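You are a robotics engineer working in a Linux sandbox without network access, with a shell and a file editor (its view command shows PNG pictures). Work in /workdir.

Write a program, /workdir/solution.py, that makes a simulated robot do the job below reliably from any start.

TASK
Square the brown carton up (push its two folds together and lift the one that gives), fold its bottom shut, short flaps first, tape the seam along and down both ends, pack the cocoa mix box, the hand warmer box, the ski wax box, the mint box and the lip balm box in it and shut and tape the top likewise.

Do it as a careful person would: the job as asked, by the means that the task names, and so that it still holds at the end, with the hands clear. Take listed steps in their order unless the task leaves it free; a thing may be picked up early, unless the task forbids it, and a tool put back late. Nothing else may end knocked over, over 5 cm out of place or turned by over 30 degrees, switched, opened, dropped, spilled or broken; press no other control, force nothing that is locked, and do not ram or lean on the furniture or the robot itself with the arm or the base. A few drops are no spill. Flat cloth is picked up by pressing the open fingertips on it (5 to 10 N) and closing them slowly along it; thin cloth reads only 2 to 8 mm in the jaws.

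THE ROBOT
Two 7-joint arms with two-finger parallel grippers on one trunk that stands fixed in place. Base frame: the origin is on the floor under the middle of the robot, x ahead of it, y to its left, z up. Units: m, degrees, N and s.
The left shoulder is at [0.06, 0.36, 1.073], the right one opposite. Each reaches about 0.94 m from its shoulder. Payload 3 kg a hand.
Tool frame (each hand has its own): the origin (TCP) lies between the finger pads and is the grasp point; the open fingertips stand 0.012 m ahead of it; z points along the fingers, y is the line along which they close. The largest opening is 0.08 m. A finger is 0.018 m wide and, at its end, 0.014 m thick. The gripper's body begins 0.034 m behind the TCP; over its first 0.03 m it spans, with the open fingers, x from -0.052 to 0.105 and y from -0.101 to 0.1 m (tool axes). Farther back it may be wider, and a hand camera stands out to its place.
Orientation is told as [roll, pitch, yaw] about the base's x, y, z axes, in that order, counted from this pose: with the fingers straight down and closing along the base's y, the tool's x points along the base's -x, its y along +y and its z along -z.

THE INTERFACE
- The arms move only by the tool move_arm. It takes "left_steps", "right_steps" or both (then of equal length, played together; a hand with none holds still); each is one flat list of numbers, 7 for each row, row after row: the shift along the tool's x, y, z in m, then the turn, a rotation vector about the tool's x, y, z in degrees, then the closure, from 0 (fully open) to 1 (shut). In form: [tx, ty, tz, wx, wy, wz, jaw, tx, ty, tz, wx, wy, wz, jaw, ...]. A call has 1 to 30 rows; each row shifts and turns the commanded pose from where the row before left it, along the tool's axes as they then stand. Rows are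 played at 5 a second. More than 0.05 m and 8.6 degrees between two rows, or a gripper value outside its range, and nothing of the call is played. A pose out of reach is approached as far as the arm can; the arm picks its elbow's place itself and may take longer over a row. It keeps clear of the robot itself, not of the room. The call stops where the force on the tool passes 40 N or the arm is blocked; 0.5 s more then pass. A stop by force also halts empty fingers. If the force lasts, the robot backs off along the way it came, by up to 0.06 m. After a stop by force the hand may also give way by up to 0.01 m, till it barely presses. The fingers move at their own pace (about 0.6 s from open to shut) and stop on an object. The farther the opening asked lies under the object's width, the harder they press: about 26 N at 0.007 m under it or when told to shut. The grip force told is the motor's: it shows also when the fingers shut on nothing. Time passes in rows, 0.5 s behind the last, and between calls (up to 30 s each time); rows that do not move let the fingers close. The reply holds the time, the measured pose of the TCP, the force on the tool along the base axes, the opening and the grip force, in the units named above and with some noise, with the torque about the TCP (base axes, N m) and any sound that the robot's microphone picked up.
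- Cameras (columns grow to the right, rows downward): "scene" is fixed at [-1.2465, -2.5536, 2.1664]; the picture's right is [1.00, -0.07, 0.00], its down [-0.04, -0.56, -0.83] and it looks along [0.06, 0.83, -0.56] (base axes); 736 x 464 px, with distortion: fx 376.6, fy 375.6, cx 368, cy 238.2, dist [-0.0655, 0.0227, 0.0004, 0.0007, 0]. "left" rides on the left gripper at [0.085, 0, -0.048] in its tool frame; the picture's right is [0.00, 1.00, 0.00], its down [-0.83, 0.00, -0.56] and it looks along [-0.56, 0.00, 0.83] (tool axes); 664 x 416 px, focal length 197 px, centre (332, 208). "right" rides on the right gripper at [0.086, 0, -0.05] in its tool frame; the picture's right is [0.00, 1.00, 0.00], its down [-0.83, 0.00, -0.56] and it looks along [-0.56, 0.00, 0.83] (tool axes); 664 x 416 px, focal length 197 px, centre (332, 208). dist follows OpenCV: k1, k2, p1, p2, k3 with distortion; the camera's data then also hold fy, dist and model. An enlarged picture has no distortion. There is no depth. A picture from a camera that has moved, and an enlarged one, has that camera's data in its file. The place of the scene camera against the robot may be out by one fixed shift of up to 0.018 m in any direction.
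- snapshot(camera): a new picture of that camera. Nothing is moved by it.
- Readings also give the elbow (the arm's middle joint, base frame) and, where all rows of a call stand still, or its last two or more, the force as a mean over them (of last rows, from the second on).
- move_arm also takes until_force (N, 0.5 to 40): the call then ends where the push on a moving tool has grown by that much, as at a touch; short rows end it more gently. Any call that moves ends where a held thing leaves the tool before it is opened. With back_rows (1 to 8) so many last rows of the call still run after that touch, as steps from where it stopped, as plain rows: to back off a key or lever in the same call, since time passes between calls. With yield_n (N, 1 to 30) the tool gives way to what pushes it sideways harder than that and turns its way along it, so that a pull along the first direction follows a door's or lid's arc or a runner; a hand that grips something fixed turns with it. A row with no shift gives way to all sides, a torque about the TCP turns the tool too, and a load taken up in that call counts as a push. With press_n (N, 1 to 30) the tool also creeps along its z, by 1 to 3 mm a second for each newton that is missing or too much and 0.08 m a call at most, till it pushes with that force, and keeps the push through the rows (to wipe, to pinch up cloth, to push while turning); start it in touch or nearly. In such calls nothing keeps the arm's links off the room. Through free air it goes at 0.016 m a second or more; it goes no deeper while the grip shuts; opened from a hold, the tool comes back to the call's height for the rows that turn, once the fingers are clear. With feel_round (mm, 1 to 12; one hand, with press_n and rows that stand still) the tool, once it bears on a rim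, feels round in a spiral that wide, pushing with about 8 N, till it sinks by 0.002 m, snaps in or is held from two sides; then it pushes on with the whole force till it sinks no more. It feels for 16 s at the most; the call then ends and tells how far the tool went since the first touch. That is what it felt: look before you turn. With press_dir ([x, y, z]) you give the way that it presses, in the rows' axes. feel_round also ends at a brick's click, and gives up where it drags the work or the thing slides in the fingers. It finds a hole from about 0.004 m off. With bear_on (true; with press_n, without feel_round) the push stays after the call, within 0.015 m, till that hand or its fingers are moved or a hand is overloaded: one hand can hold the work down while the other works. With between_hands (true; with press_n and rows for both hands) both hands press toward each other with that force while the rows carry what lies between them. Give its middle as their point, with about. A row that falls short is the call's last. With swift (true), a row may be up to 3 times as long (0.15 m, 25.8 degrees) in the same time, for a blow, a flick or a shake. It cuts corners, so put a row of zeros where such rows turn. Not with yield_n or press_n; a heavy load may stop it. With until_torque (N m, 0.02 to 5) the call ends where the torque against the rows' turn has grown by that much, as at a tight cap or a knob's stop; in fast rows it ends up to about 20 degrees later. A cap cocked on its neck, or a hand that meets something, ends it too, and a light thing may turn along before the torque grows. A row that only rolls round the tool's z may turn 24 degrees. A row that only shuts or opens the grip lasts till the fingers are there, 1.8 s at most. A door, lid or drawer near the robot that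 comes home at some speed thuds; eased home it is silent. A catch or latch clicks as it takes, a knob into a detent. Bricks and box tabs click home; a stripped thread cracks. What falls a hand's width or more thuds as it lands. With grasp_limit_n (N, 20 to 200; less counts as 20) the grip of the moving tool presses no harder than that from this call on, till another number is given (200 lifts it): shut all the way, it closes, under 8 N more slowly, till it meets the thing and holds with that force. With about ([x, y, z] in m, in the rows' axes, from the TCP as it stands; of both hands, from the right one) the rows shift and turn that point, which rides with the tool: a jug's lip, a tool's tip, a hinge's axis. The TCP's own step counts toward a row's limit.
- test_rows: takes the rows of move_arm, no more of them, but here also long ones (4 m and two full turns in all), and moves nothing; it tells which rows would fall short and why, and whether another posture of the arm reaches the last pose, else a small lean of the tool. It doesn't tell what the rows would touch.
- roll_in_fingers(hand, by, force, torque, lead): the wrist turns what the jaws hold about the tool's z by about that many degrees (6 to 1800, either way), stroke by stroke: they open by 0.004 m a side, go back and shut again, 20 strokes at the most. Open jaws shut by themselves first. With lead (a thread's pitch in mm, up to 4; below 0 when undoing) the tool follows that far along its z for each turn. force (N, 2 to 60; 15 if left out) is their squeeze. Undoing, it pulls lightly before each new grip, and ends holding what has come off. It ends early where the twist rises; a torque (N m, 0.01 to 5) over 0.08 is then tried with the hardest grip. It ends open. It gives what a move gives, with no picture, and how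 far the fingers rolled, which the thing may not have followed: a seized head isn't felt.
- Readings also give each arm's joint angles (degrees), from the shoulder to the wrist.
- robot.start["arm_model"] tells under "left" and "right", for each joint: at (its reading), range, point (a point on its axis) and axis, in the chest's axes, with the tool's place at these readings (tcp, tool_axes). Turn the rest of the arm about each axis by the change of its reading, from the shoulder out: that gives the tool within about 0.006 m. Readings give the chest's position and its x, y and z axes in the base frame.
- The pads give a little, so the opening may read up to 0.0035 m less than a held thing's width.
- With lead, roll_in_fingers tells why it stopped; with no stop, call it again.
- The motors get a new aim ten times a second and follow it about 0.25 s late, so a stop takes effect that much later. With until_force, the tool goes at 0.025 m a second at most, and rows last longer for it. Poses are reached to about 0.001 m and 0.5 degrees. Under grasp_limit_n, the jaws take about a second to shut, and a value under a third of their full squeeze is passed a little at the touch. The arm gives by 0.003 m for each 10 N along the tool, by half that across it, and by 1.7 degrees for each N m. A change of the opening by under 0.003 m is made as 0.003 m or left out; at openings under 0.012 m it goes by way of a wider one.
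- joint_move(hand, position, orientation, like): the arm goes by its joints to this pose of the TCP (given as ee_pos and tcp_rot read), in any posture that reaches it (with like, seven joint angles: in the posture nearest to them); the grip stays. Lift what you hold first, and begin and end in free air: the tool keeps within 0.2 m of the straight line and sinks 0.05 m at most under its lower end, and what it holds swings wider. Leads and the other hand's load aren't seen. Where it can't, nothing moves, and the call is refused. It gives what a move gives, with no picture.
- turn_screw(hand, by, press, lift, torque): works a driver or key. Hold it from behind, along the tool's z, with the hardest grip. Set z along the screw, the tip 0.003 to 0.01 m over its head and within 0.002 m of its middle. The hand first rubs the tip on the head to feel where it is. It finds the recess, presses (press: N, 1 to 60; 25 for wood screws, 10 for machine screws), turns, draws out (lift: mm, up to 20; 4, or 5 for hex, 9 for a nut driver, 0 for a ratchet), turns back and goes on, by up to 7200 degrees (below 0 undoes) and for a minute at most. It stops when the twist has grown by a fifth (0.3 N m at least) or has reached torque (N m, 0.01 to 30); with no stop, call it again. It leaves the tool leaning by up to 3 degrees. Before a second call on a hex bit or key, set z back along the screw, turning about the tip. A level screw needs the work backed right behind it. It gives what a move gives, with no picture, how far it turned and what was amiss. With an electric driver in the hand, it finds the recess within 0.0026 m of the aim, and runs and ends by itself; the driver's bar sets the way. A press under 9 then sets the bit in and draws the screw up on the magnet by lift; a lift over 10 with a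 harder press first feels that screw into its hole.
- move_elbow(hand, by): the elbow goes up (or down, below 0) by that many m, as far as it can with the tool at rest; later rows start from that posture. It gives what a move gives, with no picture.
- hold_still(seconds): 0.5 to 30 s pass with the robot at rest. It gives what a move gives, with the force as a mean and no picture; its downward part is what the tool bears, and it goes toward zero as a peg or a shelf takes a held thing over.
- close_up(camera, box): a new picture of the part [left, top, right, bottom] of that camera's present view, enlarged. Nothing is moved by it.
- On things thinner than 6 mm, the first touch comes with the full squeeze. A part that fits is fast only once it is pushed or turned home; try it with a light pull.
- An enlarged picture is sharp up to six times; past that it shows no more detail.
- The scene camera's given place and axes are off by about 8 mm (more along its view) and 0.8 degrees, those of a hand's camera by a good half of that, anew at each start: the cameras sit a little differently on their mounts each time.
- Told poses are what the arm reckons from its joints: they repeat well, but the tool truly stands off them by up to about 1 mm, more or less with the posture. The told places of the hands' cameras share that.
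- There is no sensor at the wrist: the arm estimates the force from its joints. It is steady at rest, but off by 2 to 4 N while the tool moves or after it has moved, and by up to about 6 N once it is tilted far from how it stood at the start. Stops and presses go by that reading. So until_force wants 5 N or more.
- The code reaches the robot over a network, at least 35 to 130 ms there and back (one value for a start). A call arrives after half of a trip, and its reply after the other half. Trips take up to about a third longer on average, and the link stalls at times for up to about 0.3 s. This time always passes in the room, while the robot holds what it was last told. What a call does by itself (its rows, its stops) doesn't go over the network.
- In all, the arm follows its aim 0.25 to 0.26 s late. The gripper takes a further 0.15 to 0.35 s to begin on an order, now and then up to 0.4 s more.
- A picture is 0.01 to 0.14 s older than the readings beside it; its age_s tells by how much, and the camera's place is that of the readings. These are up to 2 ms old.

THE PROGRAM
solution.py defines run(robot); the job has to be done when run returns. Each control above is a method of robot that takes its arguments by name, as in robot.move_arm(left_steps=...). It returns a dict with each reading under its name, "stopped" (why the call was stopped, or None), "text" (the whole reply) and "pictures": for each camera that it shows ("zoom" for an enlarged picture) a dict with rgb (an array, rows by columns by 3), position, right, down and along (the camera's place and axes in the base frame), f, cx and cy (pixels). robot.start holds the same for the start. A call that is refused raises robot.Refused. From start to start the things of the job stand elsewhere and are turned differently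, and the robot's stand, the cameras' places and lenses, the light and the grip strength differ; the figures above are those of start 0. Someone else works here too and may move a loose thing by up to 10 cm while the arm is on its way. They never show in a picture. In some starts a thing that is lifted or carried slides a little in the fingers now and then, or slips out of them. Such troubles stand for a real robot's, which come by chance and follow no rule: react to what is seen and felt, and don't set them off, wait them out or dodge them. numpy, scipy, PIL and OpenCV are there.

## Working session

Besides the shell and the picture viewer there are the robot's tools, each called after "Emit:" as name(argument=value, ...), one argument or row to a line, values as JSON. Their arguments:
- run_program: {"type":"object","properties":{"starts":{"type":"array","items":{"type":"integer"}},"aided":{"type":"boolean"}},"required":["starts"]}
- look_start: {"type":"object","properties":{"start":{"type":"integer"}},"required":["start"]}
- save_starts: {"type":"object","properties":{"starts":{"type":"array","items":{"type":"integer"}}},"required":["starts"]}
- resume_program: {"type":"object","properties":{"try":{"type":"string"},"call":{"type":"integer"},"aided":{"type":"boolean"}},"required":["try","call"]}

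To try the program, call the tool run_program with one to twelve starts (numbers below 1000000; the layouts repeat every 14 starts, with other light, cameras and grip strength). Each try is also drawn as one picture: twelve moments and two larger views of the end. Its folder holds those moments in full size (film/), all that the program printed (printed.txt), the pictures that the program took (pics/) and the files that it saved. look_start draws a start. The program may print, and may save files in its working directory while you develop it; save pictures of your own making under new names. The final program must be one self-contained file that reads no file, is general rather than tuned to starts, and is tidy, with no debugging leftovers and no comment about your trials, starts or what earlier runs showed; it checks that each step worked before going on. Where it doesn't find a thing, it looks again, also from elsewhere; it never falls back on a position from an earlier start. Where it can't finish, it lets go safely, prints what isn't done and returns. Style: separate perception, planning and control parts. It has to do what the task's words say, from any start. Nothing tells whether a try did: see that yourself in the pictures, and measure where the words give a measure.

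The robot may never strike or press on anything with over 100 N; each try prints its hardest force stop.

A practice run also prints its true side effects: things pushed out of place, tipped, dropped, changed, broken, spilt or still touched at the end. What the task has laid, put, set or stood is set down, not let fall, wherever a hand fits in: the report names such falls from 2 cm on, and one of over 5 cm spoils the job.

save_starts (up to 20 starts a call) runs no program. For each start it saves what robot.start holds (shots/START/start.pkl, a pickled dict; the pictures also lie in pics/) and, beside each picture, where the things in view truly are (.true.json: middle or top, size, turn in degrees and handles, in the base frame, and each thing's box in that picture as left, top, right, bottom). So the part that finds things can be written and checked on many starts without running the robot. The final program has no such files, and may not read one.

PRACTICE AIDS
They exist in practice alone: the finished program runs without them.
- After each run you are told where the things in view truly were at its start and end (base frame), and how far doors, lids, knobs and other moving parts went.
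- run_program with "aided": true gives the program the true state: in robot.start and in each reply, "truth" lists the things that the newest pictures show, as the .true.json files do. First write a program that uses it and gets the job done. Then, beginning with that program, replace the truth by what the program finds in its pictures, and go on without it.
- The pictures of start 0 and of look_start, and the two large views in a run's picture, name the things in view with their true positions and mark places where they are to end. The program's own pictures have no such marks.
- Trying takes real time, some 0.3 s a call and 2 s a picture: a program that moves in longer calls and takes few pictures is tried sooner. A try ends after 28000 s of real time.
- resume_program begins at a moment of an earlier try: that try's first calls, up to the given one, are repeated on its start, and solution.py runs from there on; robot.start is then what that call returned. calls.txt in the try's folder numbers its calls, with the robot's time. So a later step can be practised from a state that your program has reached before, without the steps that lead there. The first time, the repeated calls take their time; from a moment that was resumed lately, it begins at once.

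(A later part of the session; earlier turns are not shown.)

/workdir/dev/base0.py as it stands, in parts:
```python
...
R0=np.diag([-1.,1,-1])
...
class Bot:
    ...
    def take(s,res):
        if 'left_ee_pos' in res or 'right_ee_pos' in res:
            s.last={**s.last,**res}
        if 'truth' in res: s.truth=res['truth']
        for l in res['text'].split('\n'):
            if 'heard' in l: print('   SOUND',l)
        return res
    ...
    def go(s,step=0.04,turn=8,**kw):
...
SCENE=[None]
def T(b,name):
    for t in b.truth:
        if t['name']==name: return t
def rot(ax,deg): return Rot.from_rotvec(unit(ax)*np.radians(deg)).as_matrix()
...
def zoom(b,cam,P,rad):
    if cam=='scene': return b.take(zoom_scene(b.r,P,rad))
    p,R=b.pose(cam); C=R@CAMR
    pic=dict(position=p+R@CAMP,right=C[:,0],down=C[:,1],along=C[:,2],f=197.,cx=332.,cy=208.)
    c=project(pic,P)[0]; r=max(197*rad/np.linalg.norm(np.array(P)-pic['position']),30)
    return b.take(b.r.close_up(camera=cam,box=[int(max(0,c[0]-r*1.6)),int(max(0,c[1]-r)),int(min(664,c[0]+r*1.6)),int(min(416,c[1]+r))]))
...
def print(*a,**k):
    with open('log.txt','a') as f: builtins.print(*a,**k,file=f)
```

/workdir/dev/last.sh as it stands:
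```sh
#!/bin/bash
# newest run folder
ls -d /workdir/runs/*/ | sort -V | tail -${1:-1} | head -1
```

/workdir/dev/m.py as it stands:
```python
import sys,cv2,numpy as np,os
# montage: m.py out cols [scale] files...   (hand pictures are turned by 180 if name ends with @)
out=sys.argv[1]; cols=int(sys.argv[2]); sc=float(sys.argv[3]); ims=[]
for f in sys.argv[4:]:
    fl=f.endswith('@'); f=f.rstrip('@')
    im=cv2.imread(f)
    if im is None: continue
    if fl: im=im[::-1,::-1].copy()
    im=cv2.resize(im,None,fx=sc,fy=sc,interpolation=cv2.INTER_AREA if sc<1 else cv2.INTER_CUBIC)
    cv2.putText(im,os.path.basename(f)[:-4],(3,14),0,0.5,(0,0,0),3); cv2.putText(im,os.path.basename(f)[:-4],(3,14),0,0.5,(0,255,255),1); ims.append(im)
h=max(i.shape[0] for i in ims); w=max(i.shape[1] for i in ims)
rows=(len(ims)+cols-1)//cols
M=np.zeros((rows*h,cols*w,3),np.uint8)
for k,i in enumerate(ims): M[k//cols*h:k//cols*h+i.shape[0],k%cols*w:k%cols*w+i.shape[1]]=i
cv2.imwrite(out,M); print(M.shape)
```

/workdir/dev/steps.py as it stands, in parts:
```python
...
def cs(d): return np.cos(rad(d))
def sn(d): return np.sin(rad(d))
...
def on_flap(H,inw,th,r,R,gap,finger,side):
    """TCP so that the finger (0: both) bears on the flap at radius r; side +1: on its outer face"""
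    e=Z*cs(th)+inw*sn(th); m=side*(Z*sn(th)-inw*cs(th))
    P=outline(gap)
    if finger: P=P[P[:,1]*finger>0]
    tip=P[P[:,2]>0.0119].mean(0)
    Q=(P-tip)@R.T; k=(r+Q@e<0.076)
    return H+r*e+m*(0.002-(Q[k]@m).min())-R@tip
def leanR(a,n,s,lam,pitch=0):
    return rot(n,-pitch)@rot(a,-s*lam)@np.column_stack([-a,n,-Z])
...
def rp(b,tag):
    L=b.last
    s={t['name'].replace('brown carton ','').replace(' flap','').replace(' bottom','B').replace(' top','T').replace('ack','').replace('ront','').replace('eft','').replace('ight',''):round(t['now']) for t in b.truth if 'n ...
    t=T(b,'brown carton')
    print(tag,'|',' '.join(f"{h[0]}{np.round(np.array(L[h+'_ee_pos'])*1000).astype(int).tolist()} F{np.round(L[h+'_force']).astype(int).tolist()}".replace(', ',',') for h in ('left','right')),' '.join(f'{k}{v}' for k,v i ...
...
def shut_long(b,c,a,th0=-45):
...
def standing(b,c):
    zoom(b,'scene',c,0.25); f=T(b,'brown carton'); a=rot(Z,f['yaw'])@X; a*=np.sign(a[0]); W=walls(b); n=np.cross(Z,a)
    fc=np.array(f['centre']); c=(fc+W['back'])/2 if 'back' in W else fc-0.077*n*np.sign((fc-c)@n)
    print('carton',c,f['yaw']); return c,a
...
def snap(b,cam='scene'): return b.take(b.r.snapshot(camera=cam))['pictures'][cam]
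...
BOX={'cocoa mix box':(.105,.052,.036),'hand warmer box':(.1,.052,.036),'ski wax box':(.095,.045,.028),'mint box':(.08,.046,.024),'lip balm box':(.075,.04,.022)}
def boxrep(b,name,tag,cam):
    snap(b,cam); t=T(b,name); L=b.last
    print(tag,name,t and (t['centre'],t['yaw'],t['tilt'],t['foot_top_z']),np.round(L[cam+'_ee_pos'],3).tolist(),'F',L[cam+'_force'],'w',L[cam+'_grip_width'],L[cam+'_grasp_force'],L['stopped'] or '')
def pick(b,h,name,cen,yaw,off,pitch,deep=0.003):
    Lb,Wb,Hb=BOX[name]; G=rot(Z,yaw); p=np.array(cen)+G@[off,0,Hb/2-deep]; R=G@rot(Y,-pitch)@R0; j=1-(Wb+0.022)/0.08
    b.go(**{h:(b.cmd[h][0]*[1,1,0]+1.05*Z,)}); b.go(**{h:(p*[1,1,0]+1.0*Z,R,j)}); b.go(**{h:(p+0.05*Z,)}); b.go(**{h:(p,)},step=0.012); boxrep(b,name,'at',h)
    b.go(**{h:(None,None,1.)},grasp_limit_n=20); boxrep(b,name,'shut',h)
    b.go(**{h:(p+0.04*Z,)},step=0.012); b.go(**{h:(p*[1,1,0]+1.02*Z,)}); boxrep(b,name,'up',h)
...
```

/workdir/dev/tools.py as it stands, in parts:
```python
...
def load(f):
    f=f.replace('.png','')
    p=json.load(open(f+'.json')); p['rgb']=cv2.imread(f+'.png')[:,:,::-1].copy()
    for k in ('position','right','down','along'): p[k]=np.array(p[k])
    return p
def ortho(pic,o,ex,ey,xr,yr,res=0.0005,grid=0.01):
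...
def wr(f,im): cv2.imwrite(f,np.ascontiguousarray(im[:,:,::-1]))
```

Emit:
run_program(
  starts=[5],
)

```text
start 5: the program ran to its end; ended at 7 s after 4 calls; force stops 0; side effects: none; picture: runs/039_start5/film.png
truly, at the start (base frame, m): brown carton middle [0.722, -0.046, 0.742], turned -89.0 degrees; cocoa mix box middle [0.803, 0.141, 0.758], turned 126.0 degrees; brown carton inside top [0.678, -0.047, 0.818], turned -89.0 degrees; hand warmer box middle [0.748, 0.326, 0.758], turned 120.0 degrees; ski wax box middle [0.673, 0.176, 0.754], turned -122.0 degrees; mint box middle [0.762, -0.386, 0.752], turned -169.0 degrees; lip balm box middle [0.857, -0.359, 0.751], turned 71.0 degrees; brown carton back bottom flap middle [0.637, -0.198, 0.751], turned to 0.0 degrees (shut 90.0, open 0.0); brown carton back wall middle [0.725, -0.196, 0.751], turned to 178.0 degrees (shut 90.0, open 0.0); brown carton back top flap middle [0.814, -0.194, 0.751], turned to 0.0 degrees (shut 90.0, open 0.0); brown carton front bottom flap middle [0.634, -0.048, 0.742], turned to 0.0 degrees (shut 90.0, open 0.0); brown carton left bottom flap middle [0.637, -0.013, 0.748], turned to 0.0 degrees (shut 90.0, open 0.0); brown carton left wall middle [0.722, -0.011, 0.748], turned to 2.0 degrees (shut 90.0, open 0.0); brown carton left top flap middle [0.807, -0.01, 0.748], turned to 0.0 degrees (shut 90.0, open 0.0); brown carton front top flap middle [0.811, -0.045, 0.742], turned to 0.0 degrees (shut 90.0, open 0.0); red tape gun middle [0.712, -0.542, 0.769], turned 4.0 degrees
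truly, at the end (base frame, m): brown carton middle [0.722, -0.046, 0.742], turned -89.0 degrees; cocoa mix box middle [0.803, 0.141, 0.758], turned 126.0 degrees; brown carton inside top [0.678, -0.047, 0.818], turned -89.0 degrees; hand warmer box middle [0.748, 0.326, 0.758], turned 120.0 degrees; ski wax box middle [0.673, 0.176, 0.754], turned -122.0 degrees; mint box middle [0.762, -0.386, 0.752], turned -169.0 degrees; lip balm box middle [0.857, -0.359, 0.751], turned 71.0 degrees; brown carton back bottom flap middle [0.637, -0.198, 0.751], turned to 0.0 degrees (shut 90.0, open 0.0); brown carton front bottom flap middle [0.634, -0.048, 0.742], turned to 0.0 degrees (shut 90.0, open 0.0); brown carton left bottom flap middle [0.637, -0.013, 0.748], turned to 0.0 degrees (shut 90.0, open 0.0); brown carton back wall middle [0.725, -0.196, 0.751], turned to 178.0 degrees (shut 90.0, open 0.0); brown carton left wall middle [0.722, -0.011, 0.748], turned to 2.0 degrees (shut 90.0, open 0.0); brown carton back top flap middle [0.814, -0.194, 0.751], turned to 0.0 degrees (shut 90.0, open 0.0); brown carton front top flap middle [0.811, -0.045, 0.742], turned to 0.0 degrees (shut 90.0, open 0.0); brown carton left top flap middle [0.807, -0.01, 0.748], turned to 0.0 degrees (shut 90.0, open 0.0)
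truly, parts that move: brown carton back bottom flap turns from 90 (shut) to 0 (open) degrees: 0 at the start, 0 to 0 on the way, 0 at the end; brown carton back wall turns from 90 (shut) to 0 (open) degrees: 178 at the start, 178 to 178 on the way, 178 at the end; brown carton back top flap turns from 90 (shut) to 0 (open) degrees: 0 at the start, 0 to 0 on the way, 0 at the end; brown carton front bottom flap turns from 90 (shut) to 0 (open) degrees: 0 at the start, 0 to 0 on the way, 0 at the end; brown carton left bottom flap turns from 90 (shut) to 0 (open) degrees: 0 at the start, 0 to 0 on the way, 0 at the end; brown carton left wall turns from 90 (shut) to 0 (open) degrees: 2 at the start, 2 to 2 on the way, 2 at the end; brown carton left top flap turns from 90 (shut) to 0 (open) degrees: 0 at the start, 0 to 0 on the way, 0 at the end; brown carton front top flap turns from 90 (shut) to 0 (open) degrees: 0 at the start, 0 to 0 on the way, 0 at the end
```

```bash
cd /workdir; P=$(dev/last.sh); cat $P/log.txt | cut -c1-300; cat > /tmp/h.py <<E
import sys; sys.path.insert(0,'/workdir/dev')
from tools import *
po=json.load(open('$P/poses.json')); ims=[]
for k in (0,1):
    pic=load('$P/hand%d'%k); p,R=map(np.array,po[str(k)])
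    ims.append(ortho(pic,p,R[:,k],-R[:,2],(-0.14,0.14),(-0.03,0.27),res=0.00036))
wr('/workdir/v/a.png',np.hstack(ims))
E
python3 /tmp/h.py
```

```text
cat: /workdir/runs/039_start5//log.txt: No such file or directory
```

View /workdir/v/a.png

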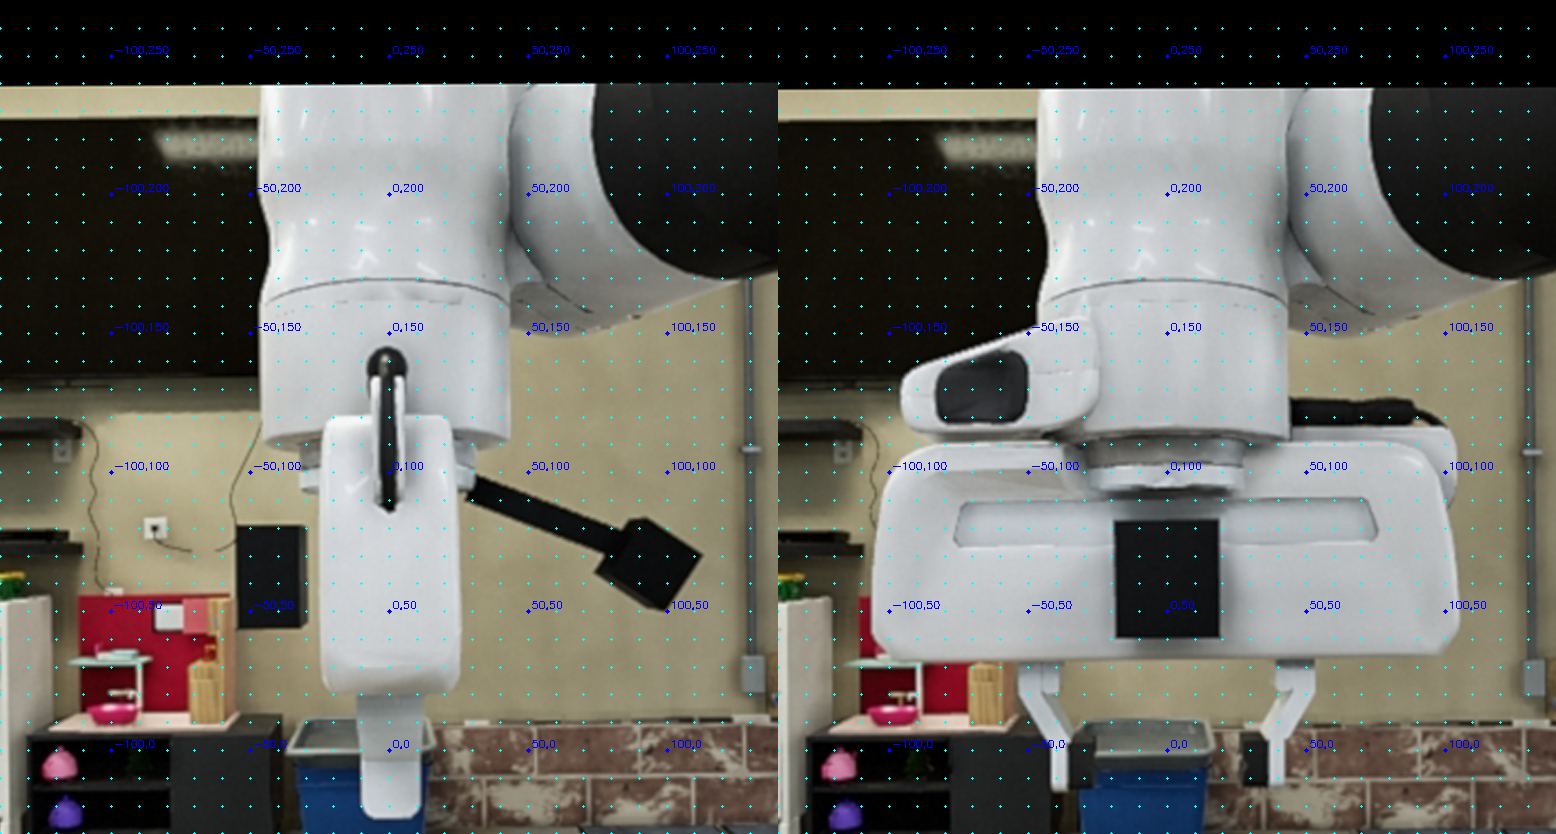

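```bash
cd /workdir; cat >> dev/steps.py <<'E'
def place(b,h,name,c,a,side,at,zs,off,lean,pitch,deep=0.003):
    """side +1: far stack; at: final middle along a; off: TCP behind the middle"""
    Lb,Wb,Hb=BOX[name]; e=side*a; n=np.cross(Z,e); R=leanR(e,n,0,0,pitch); th=lean+pitch
    x=abs(at)-Lb/2+(Lb/2+off)*cs(th)-(Hb-deep)*sn(th); z=zs+(Lb/2+off)*sn(th)+(Hb-deep)*cs(th)
    zmin=0.847-0.034*cs(pitch)+0.02*sn(pitch); print('gap',max(0,zmin-z),'x',x); z=max(z+0.001,zmin)
    p=c*[1,1,0]+x*e+z*Z
    b.go(**{h:(p*[1,1,0]+1.03*Z-0.01*e,R)}); b.go(**{h:(p+0.05*Z,)},step=0.02); b.go(**{h:(p,)},step=0.005,until_force=8); boxrep(b,name,'down',h); zoom(b,'scene',c,0.2)
    b.go(**{h:(None,None,1-(Wb+0.008)/0.08)}); boxrep(b,name,'open',h)
    b.go(**{h:(p*[1,1,0]+1.03*Z-0.02*e,)},step=0.03); boxrep(b,name,'left',h)
def slide(b,h,name,cen,yaw,pitch,d,dyaw,pre=0.006):
    Hb=BOX[name][2]; cen=np.array(cen)*[1,1,0]+(0.74+Hb)*Z; R=rot(Z,yaw)@rot(Y,-pitch)@R0; low=0.012*cs(pitch)+0.009*sn(abs(pitch))
    b.go(**{h:(cen+0.25*Z-0.1*X,R,0.6)}); b.go(**{h:(cen+0.04*Z,)})
    p=cen+(low-pre)*Z; b.go(**{h:(p,)},step=0.006); boxrep(b,name,'press',h)
    b.go(**{h:(p+d,rot(Z,dyaw)@R)},step=0.01,turn=5); boxrep(b,name,'slid',h)
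    b.go(**{h:(b.cmd[h][0]+0.1*Z,)}); boxrep(b,name,'end',h); return T(b,name)
E
cat dev/base0.py dev/steps.py - > solution.py <<'E'
def run(robot):
    b=Bot(robot); SCENE[0]=snap(b); c=np.array([0.66,-0.0605,0.792]); a=rot(Z,-15)@X; n=np.cross(Z,a)
    b.go(left=(np.array([0.6,0.25,1.05]),R0),right=(np.array([0.55,-0.4,1.05]),R0))
    pick(b,'left','cocoa mix box',[0.803,0.141,0.758],126,0.035,0); place(b,'left','cocoa mix box',c,a,1,0.054,0.747,0.035,0,25)
    pick(b,'left','hand warmer box',[0.748,0.326,0.758],-60,0,0); place(b,'left','hand warmer box',c,a,1,0.053,0.783,0,0,4)
    t=slide(b,'left','ski wax box',[0.673,0.176,0.754],148,0,np.array([0,0.08,0]),20)
    pick(b,'left','ski wax box',t['centre'],t['yaw']%180,0.032,0); place(b,'left','ski wax box',c,a,-1,0.06,0.747,0.032,0,25)
    b.go(left=(np.array([0.55,0.3,1.05]),rot(Z,60)@R0))
    pick(b,'right','mint box',[0.762,-0.386,0.752],11,0.01,0); place(b,'right','mint box',c,a,-1,0.055,0.775,0.01,0,15)
    b.go(right=(np.array([0.6,-0.35,1.05]),rot(Z,70)@R0))
    t=slide(b,'right','lip balm box',[0.857,-0.359,0.751],161,-25,np.array([-0.08,0,0]),-30)
    pick(b,'right','lip balm box',t['centre'],t['yaw']%180,0.0,0); place(b,'right','lip balm box',c,a,-1,0.052,0.799,0.0,0,4)
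    b.go(right=(np.array([0.55,-0.35,1.05]),rot(Z,70)@R0)); zoom(b,'scene',c,0.2)
E
```

```text
(no output)
```

Emit:
resume_program(
  try="037_start5",
  call=298,
  aided=true,
)

```text
start 5: the program ran to its end; ended at 607 s after 119 calls; force stops 0; side effects: parcel wax was dropped, not set down; cocoa mix box was let fall 3 cm into its place; ski wax box was let fall 19 cm into its place; picture: runs/040_start5/film.png
truly, at the start (base frame, m): brown carton middle [0.722, -0.046, 0.742], turned -89.0 degrees; cocoa mix box middle [0.803, 0.141, 0.758], turned 126.0 degrees; brown carton inside top [0.678, -0.047, 0.818], turned -89.0 degrees; hand warmer box middle [0.748, 0.326, 0.758], turned 120.0 degrees; ski wax box middle [0.673, 0.176, 0.754], turned -122.0 degrees; mint box middle [0.762, -0.386, 0.752], turned -169.0 degrees; lip balm box middle [0.857, -0.359, 0.751], turned 71.0 degrees; brown carton back bottom flap middle [0.637, -0.198, 0.751], turned to 0.0 degrees (shut 90.0, open 0.0); brown carton back wall middle [0.725, -0.196, 0.751], turned to 178.0 degrees (shut 90.0, open 0.0); brown carton back top flap middle [0.814, -0.194, 0.751], turned to 0.0 degrees (shut 90.0, open 0.0); brown carton front bottom flap middle [0.634, -0.048, 0.742], turned to 0.0 degrees (shut 90.0, open 0.0); brown carton left bottom flap middle [0.637, -0.013, 0.748], turned to 0.0 degrees (shut 90.0, open 0.0); brown carton left wall middle [0.722, -0.011, 0.748], turned to 2.0 degrees (shut 90.0, open 0.0); brown carton left top flap middle [0.807, -0.01, 0.748], turned to 0.0 degrees (shut 90.0, open 0.0); brown carton front top flap middle [0.811, -0.045, 0.742], turned to 0.0 degrees (shut 90.0, open 0.0); red tape gun middle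 [0.712, -0.542, 0.769], turned 4.0 degrees
truly, at the end (base frame, m): brown carton middle [0.68, 0.015, 0.793], turned -16.0 degrees; hand warmer box middle [0.712, -0.073, 0.801], turned 166.0 degrees; ski wax box middle [0.606, -0.073, 0.77], turned -4.0 degrees; lip balm box middle [0.606, -0.047, 0.804], turned 164.0 degrees; brown carton back top flap middle [0.629, -0.17, 0.839], turned to -95.6 degrees (shut 90.0, open 0.0); brown carton back wall middle [0.639, -0.133, 0.792], turned to 90.3 degrees (shut 90.0, open 0.0); brown carton front top flap middle [0.69, 0.052, 0.838], turned to -97.4 degrees (shut 90.0, open 0.0); brown carton left top flap middle [0.552, -0.029, 0.877], turned to 0.0 degrees (shut 90.0, open 0.0); brown carton right top flap middle [0.767, -0.089, 0.877], turned to 0.1 degrees (shut 90.0, open 0.0); red tape gun middle [0.713, -0.542, 0.769], turned 4.0 degrees; brown carton left wall middle [0.552, -0.029, 0.792], turned to 89.7 degrees (shut 90.0, open 0.0); brown carton back bottom flap middle [0.649, -0.096, 0.742], turned to 89.9 degrees (shut 90.0, open 0.0); brown carton right wall middle [0.767, -0.089, 0.792], turned to 89.7 degrees (shut 90.0, open 0.0); brown carton left bottom flap middle [0.589, -0.039, 0.746], turned to 89.7 degrees (shut 90.0, open 0.0); brown carton right bottom flap middle [0.73, -0.079, 0.746], turned to 89.7 degrees (shut 90.0, open 0.0)
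truly, parts that move: brown carton back bottom flap turns from 90 (shut) to 0 (open) degrees: 0 at the start, 0 to 90.1 on the way, 89.9 at the end; brown carton back wall turns from 90 (shut) to 0 (open) degrees: 178 at the start, 90.3 to 178 on the way, 90.3 at the end; brown carton back top flap turns from 90 (shut) to 0 (open) degrees: 0 at the start, -96 to 0 on the way, -95.6 at the end; brown carton front bottom flap turns from 90 (shut) to 0 (open) degrees: 0 at the start, 0 to 90.1 on the way, 90 at the end; brown carton left bottom flap turns from 90 (shut) to 0 (open) degrees: 0 at the start, 0 to 89.8 on the way, 89.7 at the end; brown carton left wall turns from 90 (shut) to 0 (open) degrees: 2 at the start, 2 to 89.7 on the way, 89.7 at the end; brown carton left top flap turns from 90 (shut) to 0 (open) degrees: 0 at the start, 0 to 0 on the way, 0 at the end; brown carton front top flap turns from 90 (shut) to 0 (open) degrees: 0 at the start, -97.8 to 0 on the way, -97.4 at the end
```

```bash
cd /workdir; P=$(dev/last.sh); grep -v '^at\|^shut' $P/log.txt | cut -c1-200;  python3 dev/m.py v/a.png 3 0.7 $(ls $P/pics/*zoom.png | tail -6)
```

```text
up cocoa mix box ([0.803, 0.141, 1.005], 126.0, 0, [0.987, 1.023]) [0.783, 0.169, 1.02] F [-2.8, -0.5, -1.2] w 0.0509 15.8 
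gap 0.010750645601047215 x 0.06685552872826378
down cocoa mix box ([0.7, -0.071, 0.798], -14.0, 25, [0.759, 0.837]) [0.724, -0.077, 0.826] F [-2.3, 0.1, 0.0] w 0.0509 15.7 
open cocoa mix box ([0.711, -0.076, 0.765], -13.0, 0, [0.747, 0.783]) [0.724, -0.077, 0.826] F [-2.6, 0.5, 1.2] w 0.06 0.1 
left cocoa mix box ([0.711, -0.076, 0.765], -13.0, 0, [0.747, 0.783]) [0.705, -0.072, 1.032] F [-1.3, -0.1, 0.4] w 0.06 0.1 
up hand warmer box ([0.749, 0.326, 1.004], 120.0, 0, [0.986, 1.022]) [0.749, 0.326, 1.02] F [-2.0, -1.5, -1.2] w 0.0509 15.5 
gap 0 x 0.050576238879435076
down hand warmer box ([0.711, -0.074, 0.807], 165.0, 4, [0.786, 0.828]) [0.71, -0.074, 0.822] F [-2.2, -0.5, -0.3] w 0.0509 15.5 
open hand warmer box ([0.712, -0.075, 0.801], 165.0, 0, [0.783, 0.819]) [0.71, -0.074, 0.822] F [-1.4, -1.4, 1.1] w 0.06 0.1 
left hand warmer box ([0.712, -0.075, 0.801], 165.0, 0, [0.783, 0.819]) [0.69, -0.068, 1.032] F [-2.4, -0.9, 0.3] w 0.06 0.0 
SHORT left [0.673 0.176 0.808] [0.5904 0.1763 0.9847] ['left hand out of reach, approached as far as the arm can: row 2 (row 2: joint 2, 7 at its end (1 is at the shoulder); short by 0.039 m and 1.0 d
SHORT left [0.673 0.176 0.774] [0.6237 0.1799 0.8967] ["left joints allow a turn about the tool's z of: [320.0, 0.0]"]
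press ski wax box ([0.673, 0.176, 0.754], -122.0, 0, [0.74, 0.768]) [0.624, 0.18, 0.897] F [-2.4, 0.0, 2.7] w 0.0319 0.1 
SHORT left [0.673 0.256 0.774] [0.6237 0.1799 0.8966] ['left hand out of reach, approached as far as the arm can: row 1 (row 1: joint 2, 7 at its end (1 is at the shoulder); short by 0.009 m and 2.0 d
slid ski wax box ([0.673, 0.176, 0.754], -122.0, 0, [0.74, 0.768]) [0.624, 0.18, 0.897] F [-2.4, -0.1, 2.6] w 0.0319 0.1 
end ski wax box ([0.673, 0.176, 0.754], -122.0, 0, [0.74, 0.768]) [0.623, 0.18, 0.997] F [-1.6, -0.2, 0.0] w 0.0319 0.0 
up ski wax box ([0.673, 0.177, 1.009], -123.0, 0, [0.995, 1.023]) [0.69, 0.203, 1.02] F [-2.0, -1.4, -0.7] w 0.0441 16.1 
gap 0.021382053991265915 x 0.07398601252589619
SHORT left [ 0.59819426 -0.0439392   1.03      ] [0.6324 0.0495 1.0263] ['left hand out of reach, approached as far as the arm can: row 9 (row 9: joint 7 at its end (1 is at the shoulder); short by 0.
SHORT left [ 0.588535   -0.04135101  0.8746379 ] [0.6291 0.0428 1.0168] ['left hand out of reach, approached as far as the arm can: row 1 (row 1: joint 7 at its end (1 is at the shoulder); short by 0.
SHORT left [ 0.588535   -0.04135101  0.8246379 ] [0.6167 0.0254 0.9789] ['left hand out of reach, approached as far as the arm can: row 2 (row 2: joint 7 at its end (1 is at the shoulder); short by 0.
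down ski wax box ([0.629, 0.002, 0.96], -59.0, 18, [0.93, 0.989]) [0.617, 0.025, 0.979] F [-1.4, 0.3, 1.0] w 0.0441 15.4 
open ski wax box ([0.607, -0.073, 0.77], -4.0, 90, [0.747, 0.792]) [0.617, 0.025, 0.979] F [-1.4, 0.3, 2.0] w 0.0532 0.1 
SHORT left [ 0.60785352 -0.04652739  1.03      ] [0.6165 0.0245 0.98  ] ['left hand out of reach, approached as far as the arm can: row 1 (row 1: joint 7 at its end (1 is at the shoulder); short by 0.
left ski wax box ([0.607, -0.073, 0.77], -4.0, 90, [0.747, 0.792]) [0.616, 0.024, 0.98] F [-0.9, 0.8, 1.8] w 0.0532 0.1 
up mint box ([0.762, -0.386, 1.011], -169.0, 0, [0.999, 1.023]) [0.771, -0.384, 1.019] F [1.1, -1.5, -1.7] w 0.0448 15.8 
gap 0.01110950820102563 x 0.05786109136730048
down mint box ([0.611, -0.048, 0.812], -15.0, 14, [0.791, 0.834]) [0.604, -0.046, 0.822] F [0.6, -2.2, 2.4] w 0.0448 15.8 
open mint box ([0.609, -0.032, 0.77], -27.0, 90, [0.747, 0.793]) [0.604, -0.045, 0.82] F [-0.2, -1.0, -0.7] w 0.054 0.1 
left mint box ([0.609, -0.032, 0.77], -27.0, 90, [0.747, 0.793]) [0.623, -0.051, 1.031] F [-0.7, -0.1, 0.5] w 0.054 0.1 
press lip balm box ([0.858, -0.359, 0.751], 71.0, 0, [0.74, 0.762]) [0.857, -0.358, 0.777] F [-1.8, -0.2, 9.4] w 0.0331 0.4 
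slid lip balm box ([0.78, -0.359, 0.751], 42.0, 0, [0.74, 0.762]) [0.778, -0.358, 0.777] F [1.9, -0.3, 9.6] w 0.0331 0.1 
end lip balm box ([0.778, -0.36, 0.751], 42.0, 0, [0.74, 0.762]) [0.776, -0.359, 0.871] F [-1.3, 0.1, -2.6] w 0.0331 0.0 
up lip balm box ([0.778, -0.36, 1.012], 42.0, 0, [1.001, 1.024]) [0.777, -0.361, 1.021] F [0.4, 0.7, -1.5] w 0.0391 15.7 
gap 0 x 0.050583278883605025
down lip balm box ([0.607, -0.046, 0.816], 165.0, 4, [0.802, 0.83]) [0.61, -0.047, 0.824] F [-0.4, -1.4, -0.6] w 0.0391 15.7 
open lip balm box ([0.606, -0.047, 0.804], 164.0, 2, [0.792, 0.816]) [0.61, -0.047, 0.824] F [-0.4, -1.3, -0.3] w 0.0479 0.0 
left lip balm box ([0.606, -0.047, 0.804], 164.0, 2, [0.792, 0.816]) [0.63, -0.053, 1.032] F [0.4, -0.6, -1.9] w 0.0479 0.1 
(646, 1545, 3)
```

View /workdir/v/a.png

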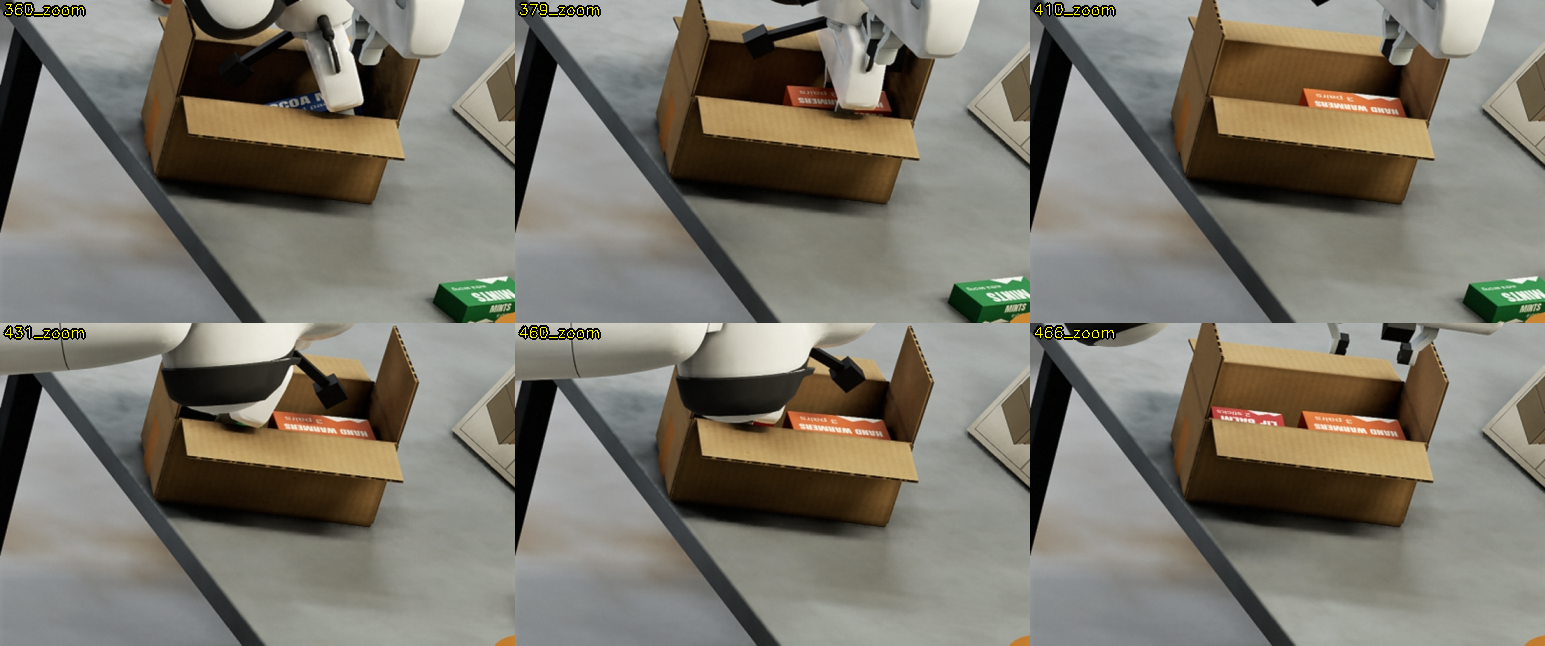

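```bash
cd /workdir; tail -1 runs/040_start5/calls.txt; cat >> dev/steps.py <<'E'
def outline(jaw_gap):
    P=[]
    for d in np.linspace(0,0.046,24):
        t=np.interp(d,[0.015,0.032],[0.0145,0.0265]); w=0.009+0.0015*d/0.046
        for s in (1,-1):
            for y in (jaw_gap/2,jaw_gap/2+t):
                for x in (w,-w): P.append((x,s*y,0.012-d))
    return np.array(P)
def fold_short(b,c,a,to=128,hold=0):
    n=np.cross(Z,a); W={'left':[],'right':[]}
    plan=[p for p in [(0,0.055),(15,0.055),(30,0.055),(45,0.052),(60,0.048),(75,0.04),(90,0.036),(105,0.036)] if p[0]<to]+[(to,0.036)]
    for h,s,pitch in (('left',-1,30),('right',1,0)):
        H=c+s*0.1115*a+0.047*Z; R=leanR(a,n,0,0,pitch)
        W[h]=[(on_flap(H,-s*a,th,r,R,0.02,0,1),R,0.75) for th,r in plan]
    pre={h:W[h][0][0]+s*0.012*a for h,s in (('left',-1),('right',1))}
    b.go(**{h:(pre[h]+0.07*Z+s*0.15*n,W[h][0][1],0.75) for h,s in (('left',1),('right',-1))})
    b.go(**{h:(pre[h]+0.07*Z,) for h in W}); rp(b,'above')
    b.go(**{h:(pre[h],) for h in W},step=0.015); rp(b,'beside')
    b.go(**W,step=0.006); zoom(b,'scene',c,0.25); rp(b,'short')
    if hold: b.take(b.r.hold_still(seconds=hold))
    b.go(**{h:(w[-1][0]+0.10*Z,) for h,w in W.items()},step=0.02); rp(b,'up')
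    b.go(**{h:(W[h][-1][0]+0.10*Z+s*0.2*n,) for h,s in (('left',1),('right',-1))}); zoom(b,'scene',c,0.25); rp(b,'away')
def long_way(c,a,s,th0):
    n=np.cross(Z,a); H=c+s*0.077*n+0.051*Z
    plan=[p for p in [(-105,55,.06),(-90,55,.06),(-75,55,.058),(-60,55,.058),(-45,55,.058),(-30,55,0.06),(-15,55,0.06),(0,55,0.058),(15,55,0.055),(30,55,0.052),(45,55,0.049),(60,58,0.046),(75,60,0.044),(85,60,0.042),(92,60,0.042),(100,60,0.042)] if p[0]>=th0]
    return plan,[(on_flap(H,-s*n,th,r,leanR(a,n,s,lam),0.0,0,1),leanR(a,n,s,lam),1.) for th,lam,r in plan]
E
cat dev/base0.py dev/steps.py - > solution.py <<'E'
def run(robot):
    b=Bot(robot); SCENE[0]=snap(b); c,a=standing(b,np.array([0.66,-0.0605,0.792])); n=np.cross(Z,a)
    b.go(left=(np.array([0.55,0.25,1.05]),R0),right=(np.array([0.55,-0.35,1.05]),R0))
    fold_short(b,c,a,108,12)
    shut_long(b,c,a,-105)
E
```

```text
417 607.0 s close_up
```

Emit:
resume_program(
  try="040_start5",
  call=417,
  aided=true,
)

```text
start 5: the program ran to its end; ended at 670 s after 36 calls; force stops 2, the hardest at 169 N; side effects: parcel front top is still touched; parcel wax was dropped, not set down; cocoa mix box was let fall 3 cm into its place; ski wax box was let fall 19 cm into its place; picture: runs/041_start5/film.png
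truly, at the start (base frame, m): brown carton middle [0.722, -0.046, 0.742], turned -89.0 degrees; cocoa mix box middle [0.803, 0.141, 0.758], turned 126.0 degrees; brown carton inside top [0.678, -0.047, 0.818], turned -89.0 degrees; hand warmer box middle [0.748, 0.326, 0.758], turned 120.0 degrees; ski wax box middle [0.673, 0.176, 0.754], turned -122.0 degrees; mint box middle [0.762, -0.386, 0.752], turned -169.0 degrees; lip balm box middle [0.857, -0.359, 0.751], turned 71.0 degrees; brown carton back bottom flap middle [0.637, -0.198, 0.751], turned to 0.0 degrees (shut 90.0, open 0.0); brown carton back wall middle [0.725, -0.196, 0.751], turned to 178.0 degrees (shut 90.0, open 0.0); brown carton back top flap middle [0.814, -0.194, 0.751], turned to 0.0 degrees (shut 90.0, open 0.0); brown carton front bottom flap middle [0.634, -0.048, 0.742], turned to 0.0 degrees (shut 90.0, open 0.0); brown carton left bottom flap middle [0.637, -0.013, 0.748], turned to 0.0 degrees (shut 90.0, open 0.0); brown carton left wall middle [0.722, -0.011, 0.748], turned to 2.0 degrees (shut 90.0, open 0.0); brown carton left top flap middle [0.807, -0.01, 0.748], turned to 0.0 degrees (shut 90.0, open 0.0); brown carton front top flap middle [0.811, -0.045, 0.742], turned to 0.0 degrees (shut 90.0, open 0.0); red tape gun middle [0.712, -0.542, 0.769], turned 4.0 degrees
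truly, at the end (base frame, m): brown carton middle [0.684, 0.013, 0.792], turned -15.0 degrees; cocoa mix box middle [0.717, -0.077, 0.765], turned -12.0 degrees; brown carton inside top [0.664, -0.061, 0.748], turned -15.0 degrees; hand warmer box middle [0.717, -0.075, 0.801], turned 166.0 degrees; ski wax box middle [0.611, -0.075, 0.77], turned -4.0 degrees; mint box middle [0.613, -0.034, 0.77], turned -26.0 degrees; lip balm box middle [0.61, -0.049, 0.804], turned 165.0 degrees; brown carton front top flap middle [0.674, -0.024, 0.846], turned to 85.1 degrees (shut 90.0, open 0.0); brown carton back top flap middle [0.634, -0.172, 0.839], turned to -95.5 degrees (shut 90.0, open 0.0); brown carton back wall middle [0.644, -0.135, 0.792], turned to 90.3 degrees (shut 90.0, open 0.0); brown carton left top flap middle [0.593, -0.042, 0.84], turned to 89.4 degrees (shut 90.0, open 0.0); brown carton right top flap middle [0.735, -0.081, 0.84], turned to 89.4 degrees (shut 90.0, open 0.0); brown carton front bottom flap middle [0.674, -0.024, 0.742], turned to 90.0 degrees (shut 90.0, open 0.0); brown carton back bottom flap middle [0.654, -0.098, 0.742], turned to 90.0 degrees (shut 90.0, open 0.0); brown carton left wall middle [0.556, -0.032, 0.792], turned to 89.7 degrees (shut 90.0, open 0.0); brown carton right wall middle [0.772, -0.091, 0.792], turned to 89.7 degrees (shut 90.0, open 0.0)
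truly, parts that move: brown carton back bottom flap turns from 90 (shut) to 0 (open) degrees: 0 at the start, 0 to 90.1 on the way, 90 at the end; brown carton back wall turns from 90 (shut) to 0 (open) degrees: 178 at the start, 90.3 to 178 on the way, 90.3 at the end; brown carton back top flap turns from 90 (shut) to 0 (open) degrees: 0 at the start, -96 to 0 on the way, -95.5 at the end; brown carton front bottom flap turns from 90 (shut) to 0 (open) degrees: 0 at the start, 0 to 90.1 on the way, 90 at the end; brown carton left bottom flap turns from 90 (shut) to 0 (open) degrees: 0 at the start, 0 to 89.8 on the way, 89.7 at the end; brown carton left wall turns from 90 (shut) to 0 (open) degrees: 2 at the start, 2 to 89.7 on the way, 89.7 at the end; brown carton left top flap turns from 90 (shut) to 0 (open) degrees: 0 at the start, 0 to 98.8 on the way, 89.4 at the end; brown carton front top flap turns from 90 (shut) to 0 (open) degrees: 0 at the start, -98.6 to 90.1 on the way, 85.1 at the end
```

```bash
cd /workdir; P=$(dev/last.sh); sed 's/bB90//;s/fB90//;s/l wall90//;s/lB90//;s/rB90//' $P/log.txt | cut -c1-200;  python3 dev/m.py v/a.png 3 0.7 $(ls $P/pics/*zoom.png | tail -6)
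```

```text
carton [ 0.6595 -0.059   0.7925] -16.0
above | l[526,-21,976] F[-3,0,0] r[789,-96,977] F[1,-2,-1] bT-96 fT-97    ([0.68, 0.015, 0.793], -16.0, 90) 
beside | l[526,-21,906] F[-3,0,1] r[789,-95,906] F[0,-1,-2] bT-96 fT-97    ([0.68, 0.015, 0.793], -16.0, 90) 
short | l[584,-37,851] F[-1,-1,6] r[731,-78,848] F[-2,0,6]     lT98  rT101 ([0.68, 0.015, 0.792], -16.0, 90) 
up | l[582,-37,948] F[-3,-1,-1] r[732,-79,945] F[0,-1,-2] bT-96 fT-97   lT58  rT60 ([0.68, 0.015, 0.792], -16.0, 90) 
away | l[637,156,948] F[-2,0,0] r[677,-271,945] F[0,0,-1]  bT-96  fT-97  lT58 rT60 ([0.68, 0.015, 0.792], -16.0, 90) 
above | l[707,96,793] F[-4,2,23] r[653,-79,914] F[1,-2,-2]  bT-96  fT-97  lT58 rT60 ([0.68, 0.015, 0.792], -16.0, 90) 
shorts held | l[707,96,792] F[-5,3,23] r[652,-77,852] F[-3,-1,3]  bT-96  fT-97   lT93 rT92 ([0.683, 0.014, 0.792], -15.0, 90) 
left (-105, 55, 0.06) | l[702,76,791] F[-2,14,19] r[653,-78,851] F[-2,-2,2]  bT-96  fT-99   lT94 rT93 ([0.684, 0.013, 0.792], -15.0, 90) 
left (-90, 55, 0.06) | l[701,82,806] F[-3,-1,-1] r[653,-78,851] F[-3,-2,2]  bT-96  fT-92   lT94 rT93 ([0.683, 0.013, 0.792], -15.0, 90) 
left (-75, 55, 0.058) | l[702,86,836] F[-2,1,-1] r[653,-78,851] F[-3,-2,2]  bT-96  fT-78   lT94 rT93 ([0.683, 0.013, 0.792], -15.0, 90) 
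left (-60, 55, 0.058) | l[701,82,863] F[-2,0,-1] r[653,-78,851] F[-3,-1,2]  bT-96  fT-62   lT94 rT93 ([0.683, 0.013, 0.792], -15.0, 90) 
left (-45, 55, 0.058) | l[699,75,880] F[-3,2,-2] r[653,-78,851] F[-2,-1,2]  bT-96  fT-46   lT94 rT93 ([0.684, 0.013, 0.792], -15.0, 90) 
left (-30, 55, 0.06) | l[696,65,896] F[-1,1,-1] r[653,-78,851] F[-2,-1,2]  bT-96  fT-31   lT94 rT93 ([0.684, 0.013, 0.792], -15.0, 90) 
left (-15, 55, 0.06) | l[692,51,906] F[-2,1,-1] r[653,-78,851] F[0,0,1]  bT-96  fT-16   lT94 rT93 ([0.684, 0.013, 0.792], -15.0, 90) 
left (0, 55, 0.058) | l[688,34,910] F[-2,3,-1] r[653,-78,851] F[0,-1,2]  bT-96  fT-1   lT94 rT93 ([0.684, 0.013, 0.792], -15.0, 90) 
left (15, 55, 0.055) | l[683,18,907] F[-2,1,3] r[653,-78,851] F[-1,-1,2]  bT-96  fT13   lT94 rT93 ([0.684, 0.013, 0.792], -15.0, 90) 
left (30, 55, 0.052) | l[678,2,898] F[-3,2,3] r[653,-78,851] F[0,-1,2]  bT-96  fT28   lT94 rT93 ([0.684, 0.013, 0.792], -15.0, 90) 
left (45, 55, 0.049) | l[676,-6,891] F[-3,2,5] r[653,-78,851] F[0,-1,1]  bT-96  fT39   lT94 rT93 ([0.684, 0.013, 0.792], -15.0, 90) 
left (60, 58, 0.046) | l[675,-11,884] F[-3,1,7] r[653,-78,852] F[-1,-1,2]  bT-96  fT54   lT93 rT93 ([0.684, 0.013, 0.792], -15.0, 90) 
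left (75, 60, 0.044) | l[674,-15,876] F[-2,0,8] r[653,-78,852] F[-1,-1,2]  bT-96  fT67   lT93 rT93 ([0.684, 0.013, 0.792], -15.0, 90) 
left (85, 60, 0.042) | l[673,-16,871] F[-3,0,8] r[653,-78,852] F[-1,-1,2]  bT-96  fT76   lT93 rT93 ([0.684, 0.013, 0.792], -15.0, 90) 
left (92, 60, 0.042) | l[673,-17,867] F[-2,0,6] r[653,-78,852] F[-1,-1,2]  bT-96  fT82   lT93 rT93 ([0.684, 0.013, 0.792], -15.0, 90) 
left (100, 60, 0.042) | l[673,-18,862] F[-5,2,9] r[653,-78,852] F[-1,-1,2]  bT-96  fT90   lT93 rT93 ([0.684, 0.013, 0.792], -15.0, 90) 
out | l[673,-18,862] F[-4,2,7] r[613,-222,954] F[0,0,-2] bT-96  fT90   lT90 rT90 ([0.684, 0.013, 0.792], -15.0, 90) 
beside | l[673,-18,863] F[-4,2,5] r[615,-218,797] F[1,-2,-2]  bT-96  fT88  lT90 rT90 ([0.684, 0.013, 0.792], -15.0, 90) stopped in row 21 (right hand): the force on the tool passed its limit
right (-105, 55, 0.06) | l[673,-18,865] F[-4,0,4] r[620,-207,795] F[0,-2,-1]  bT-96  fT85  lT89 rT89 ([0.684, 0.013, 0.792], -15.0, 90) stopped in row 4 (right hand): the force on the tool passed its 
(646, 1545, 3)
```

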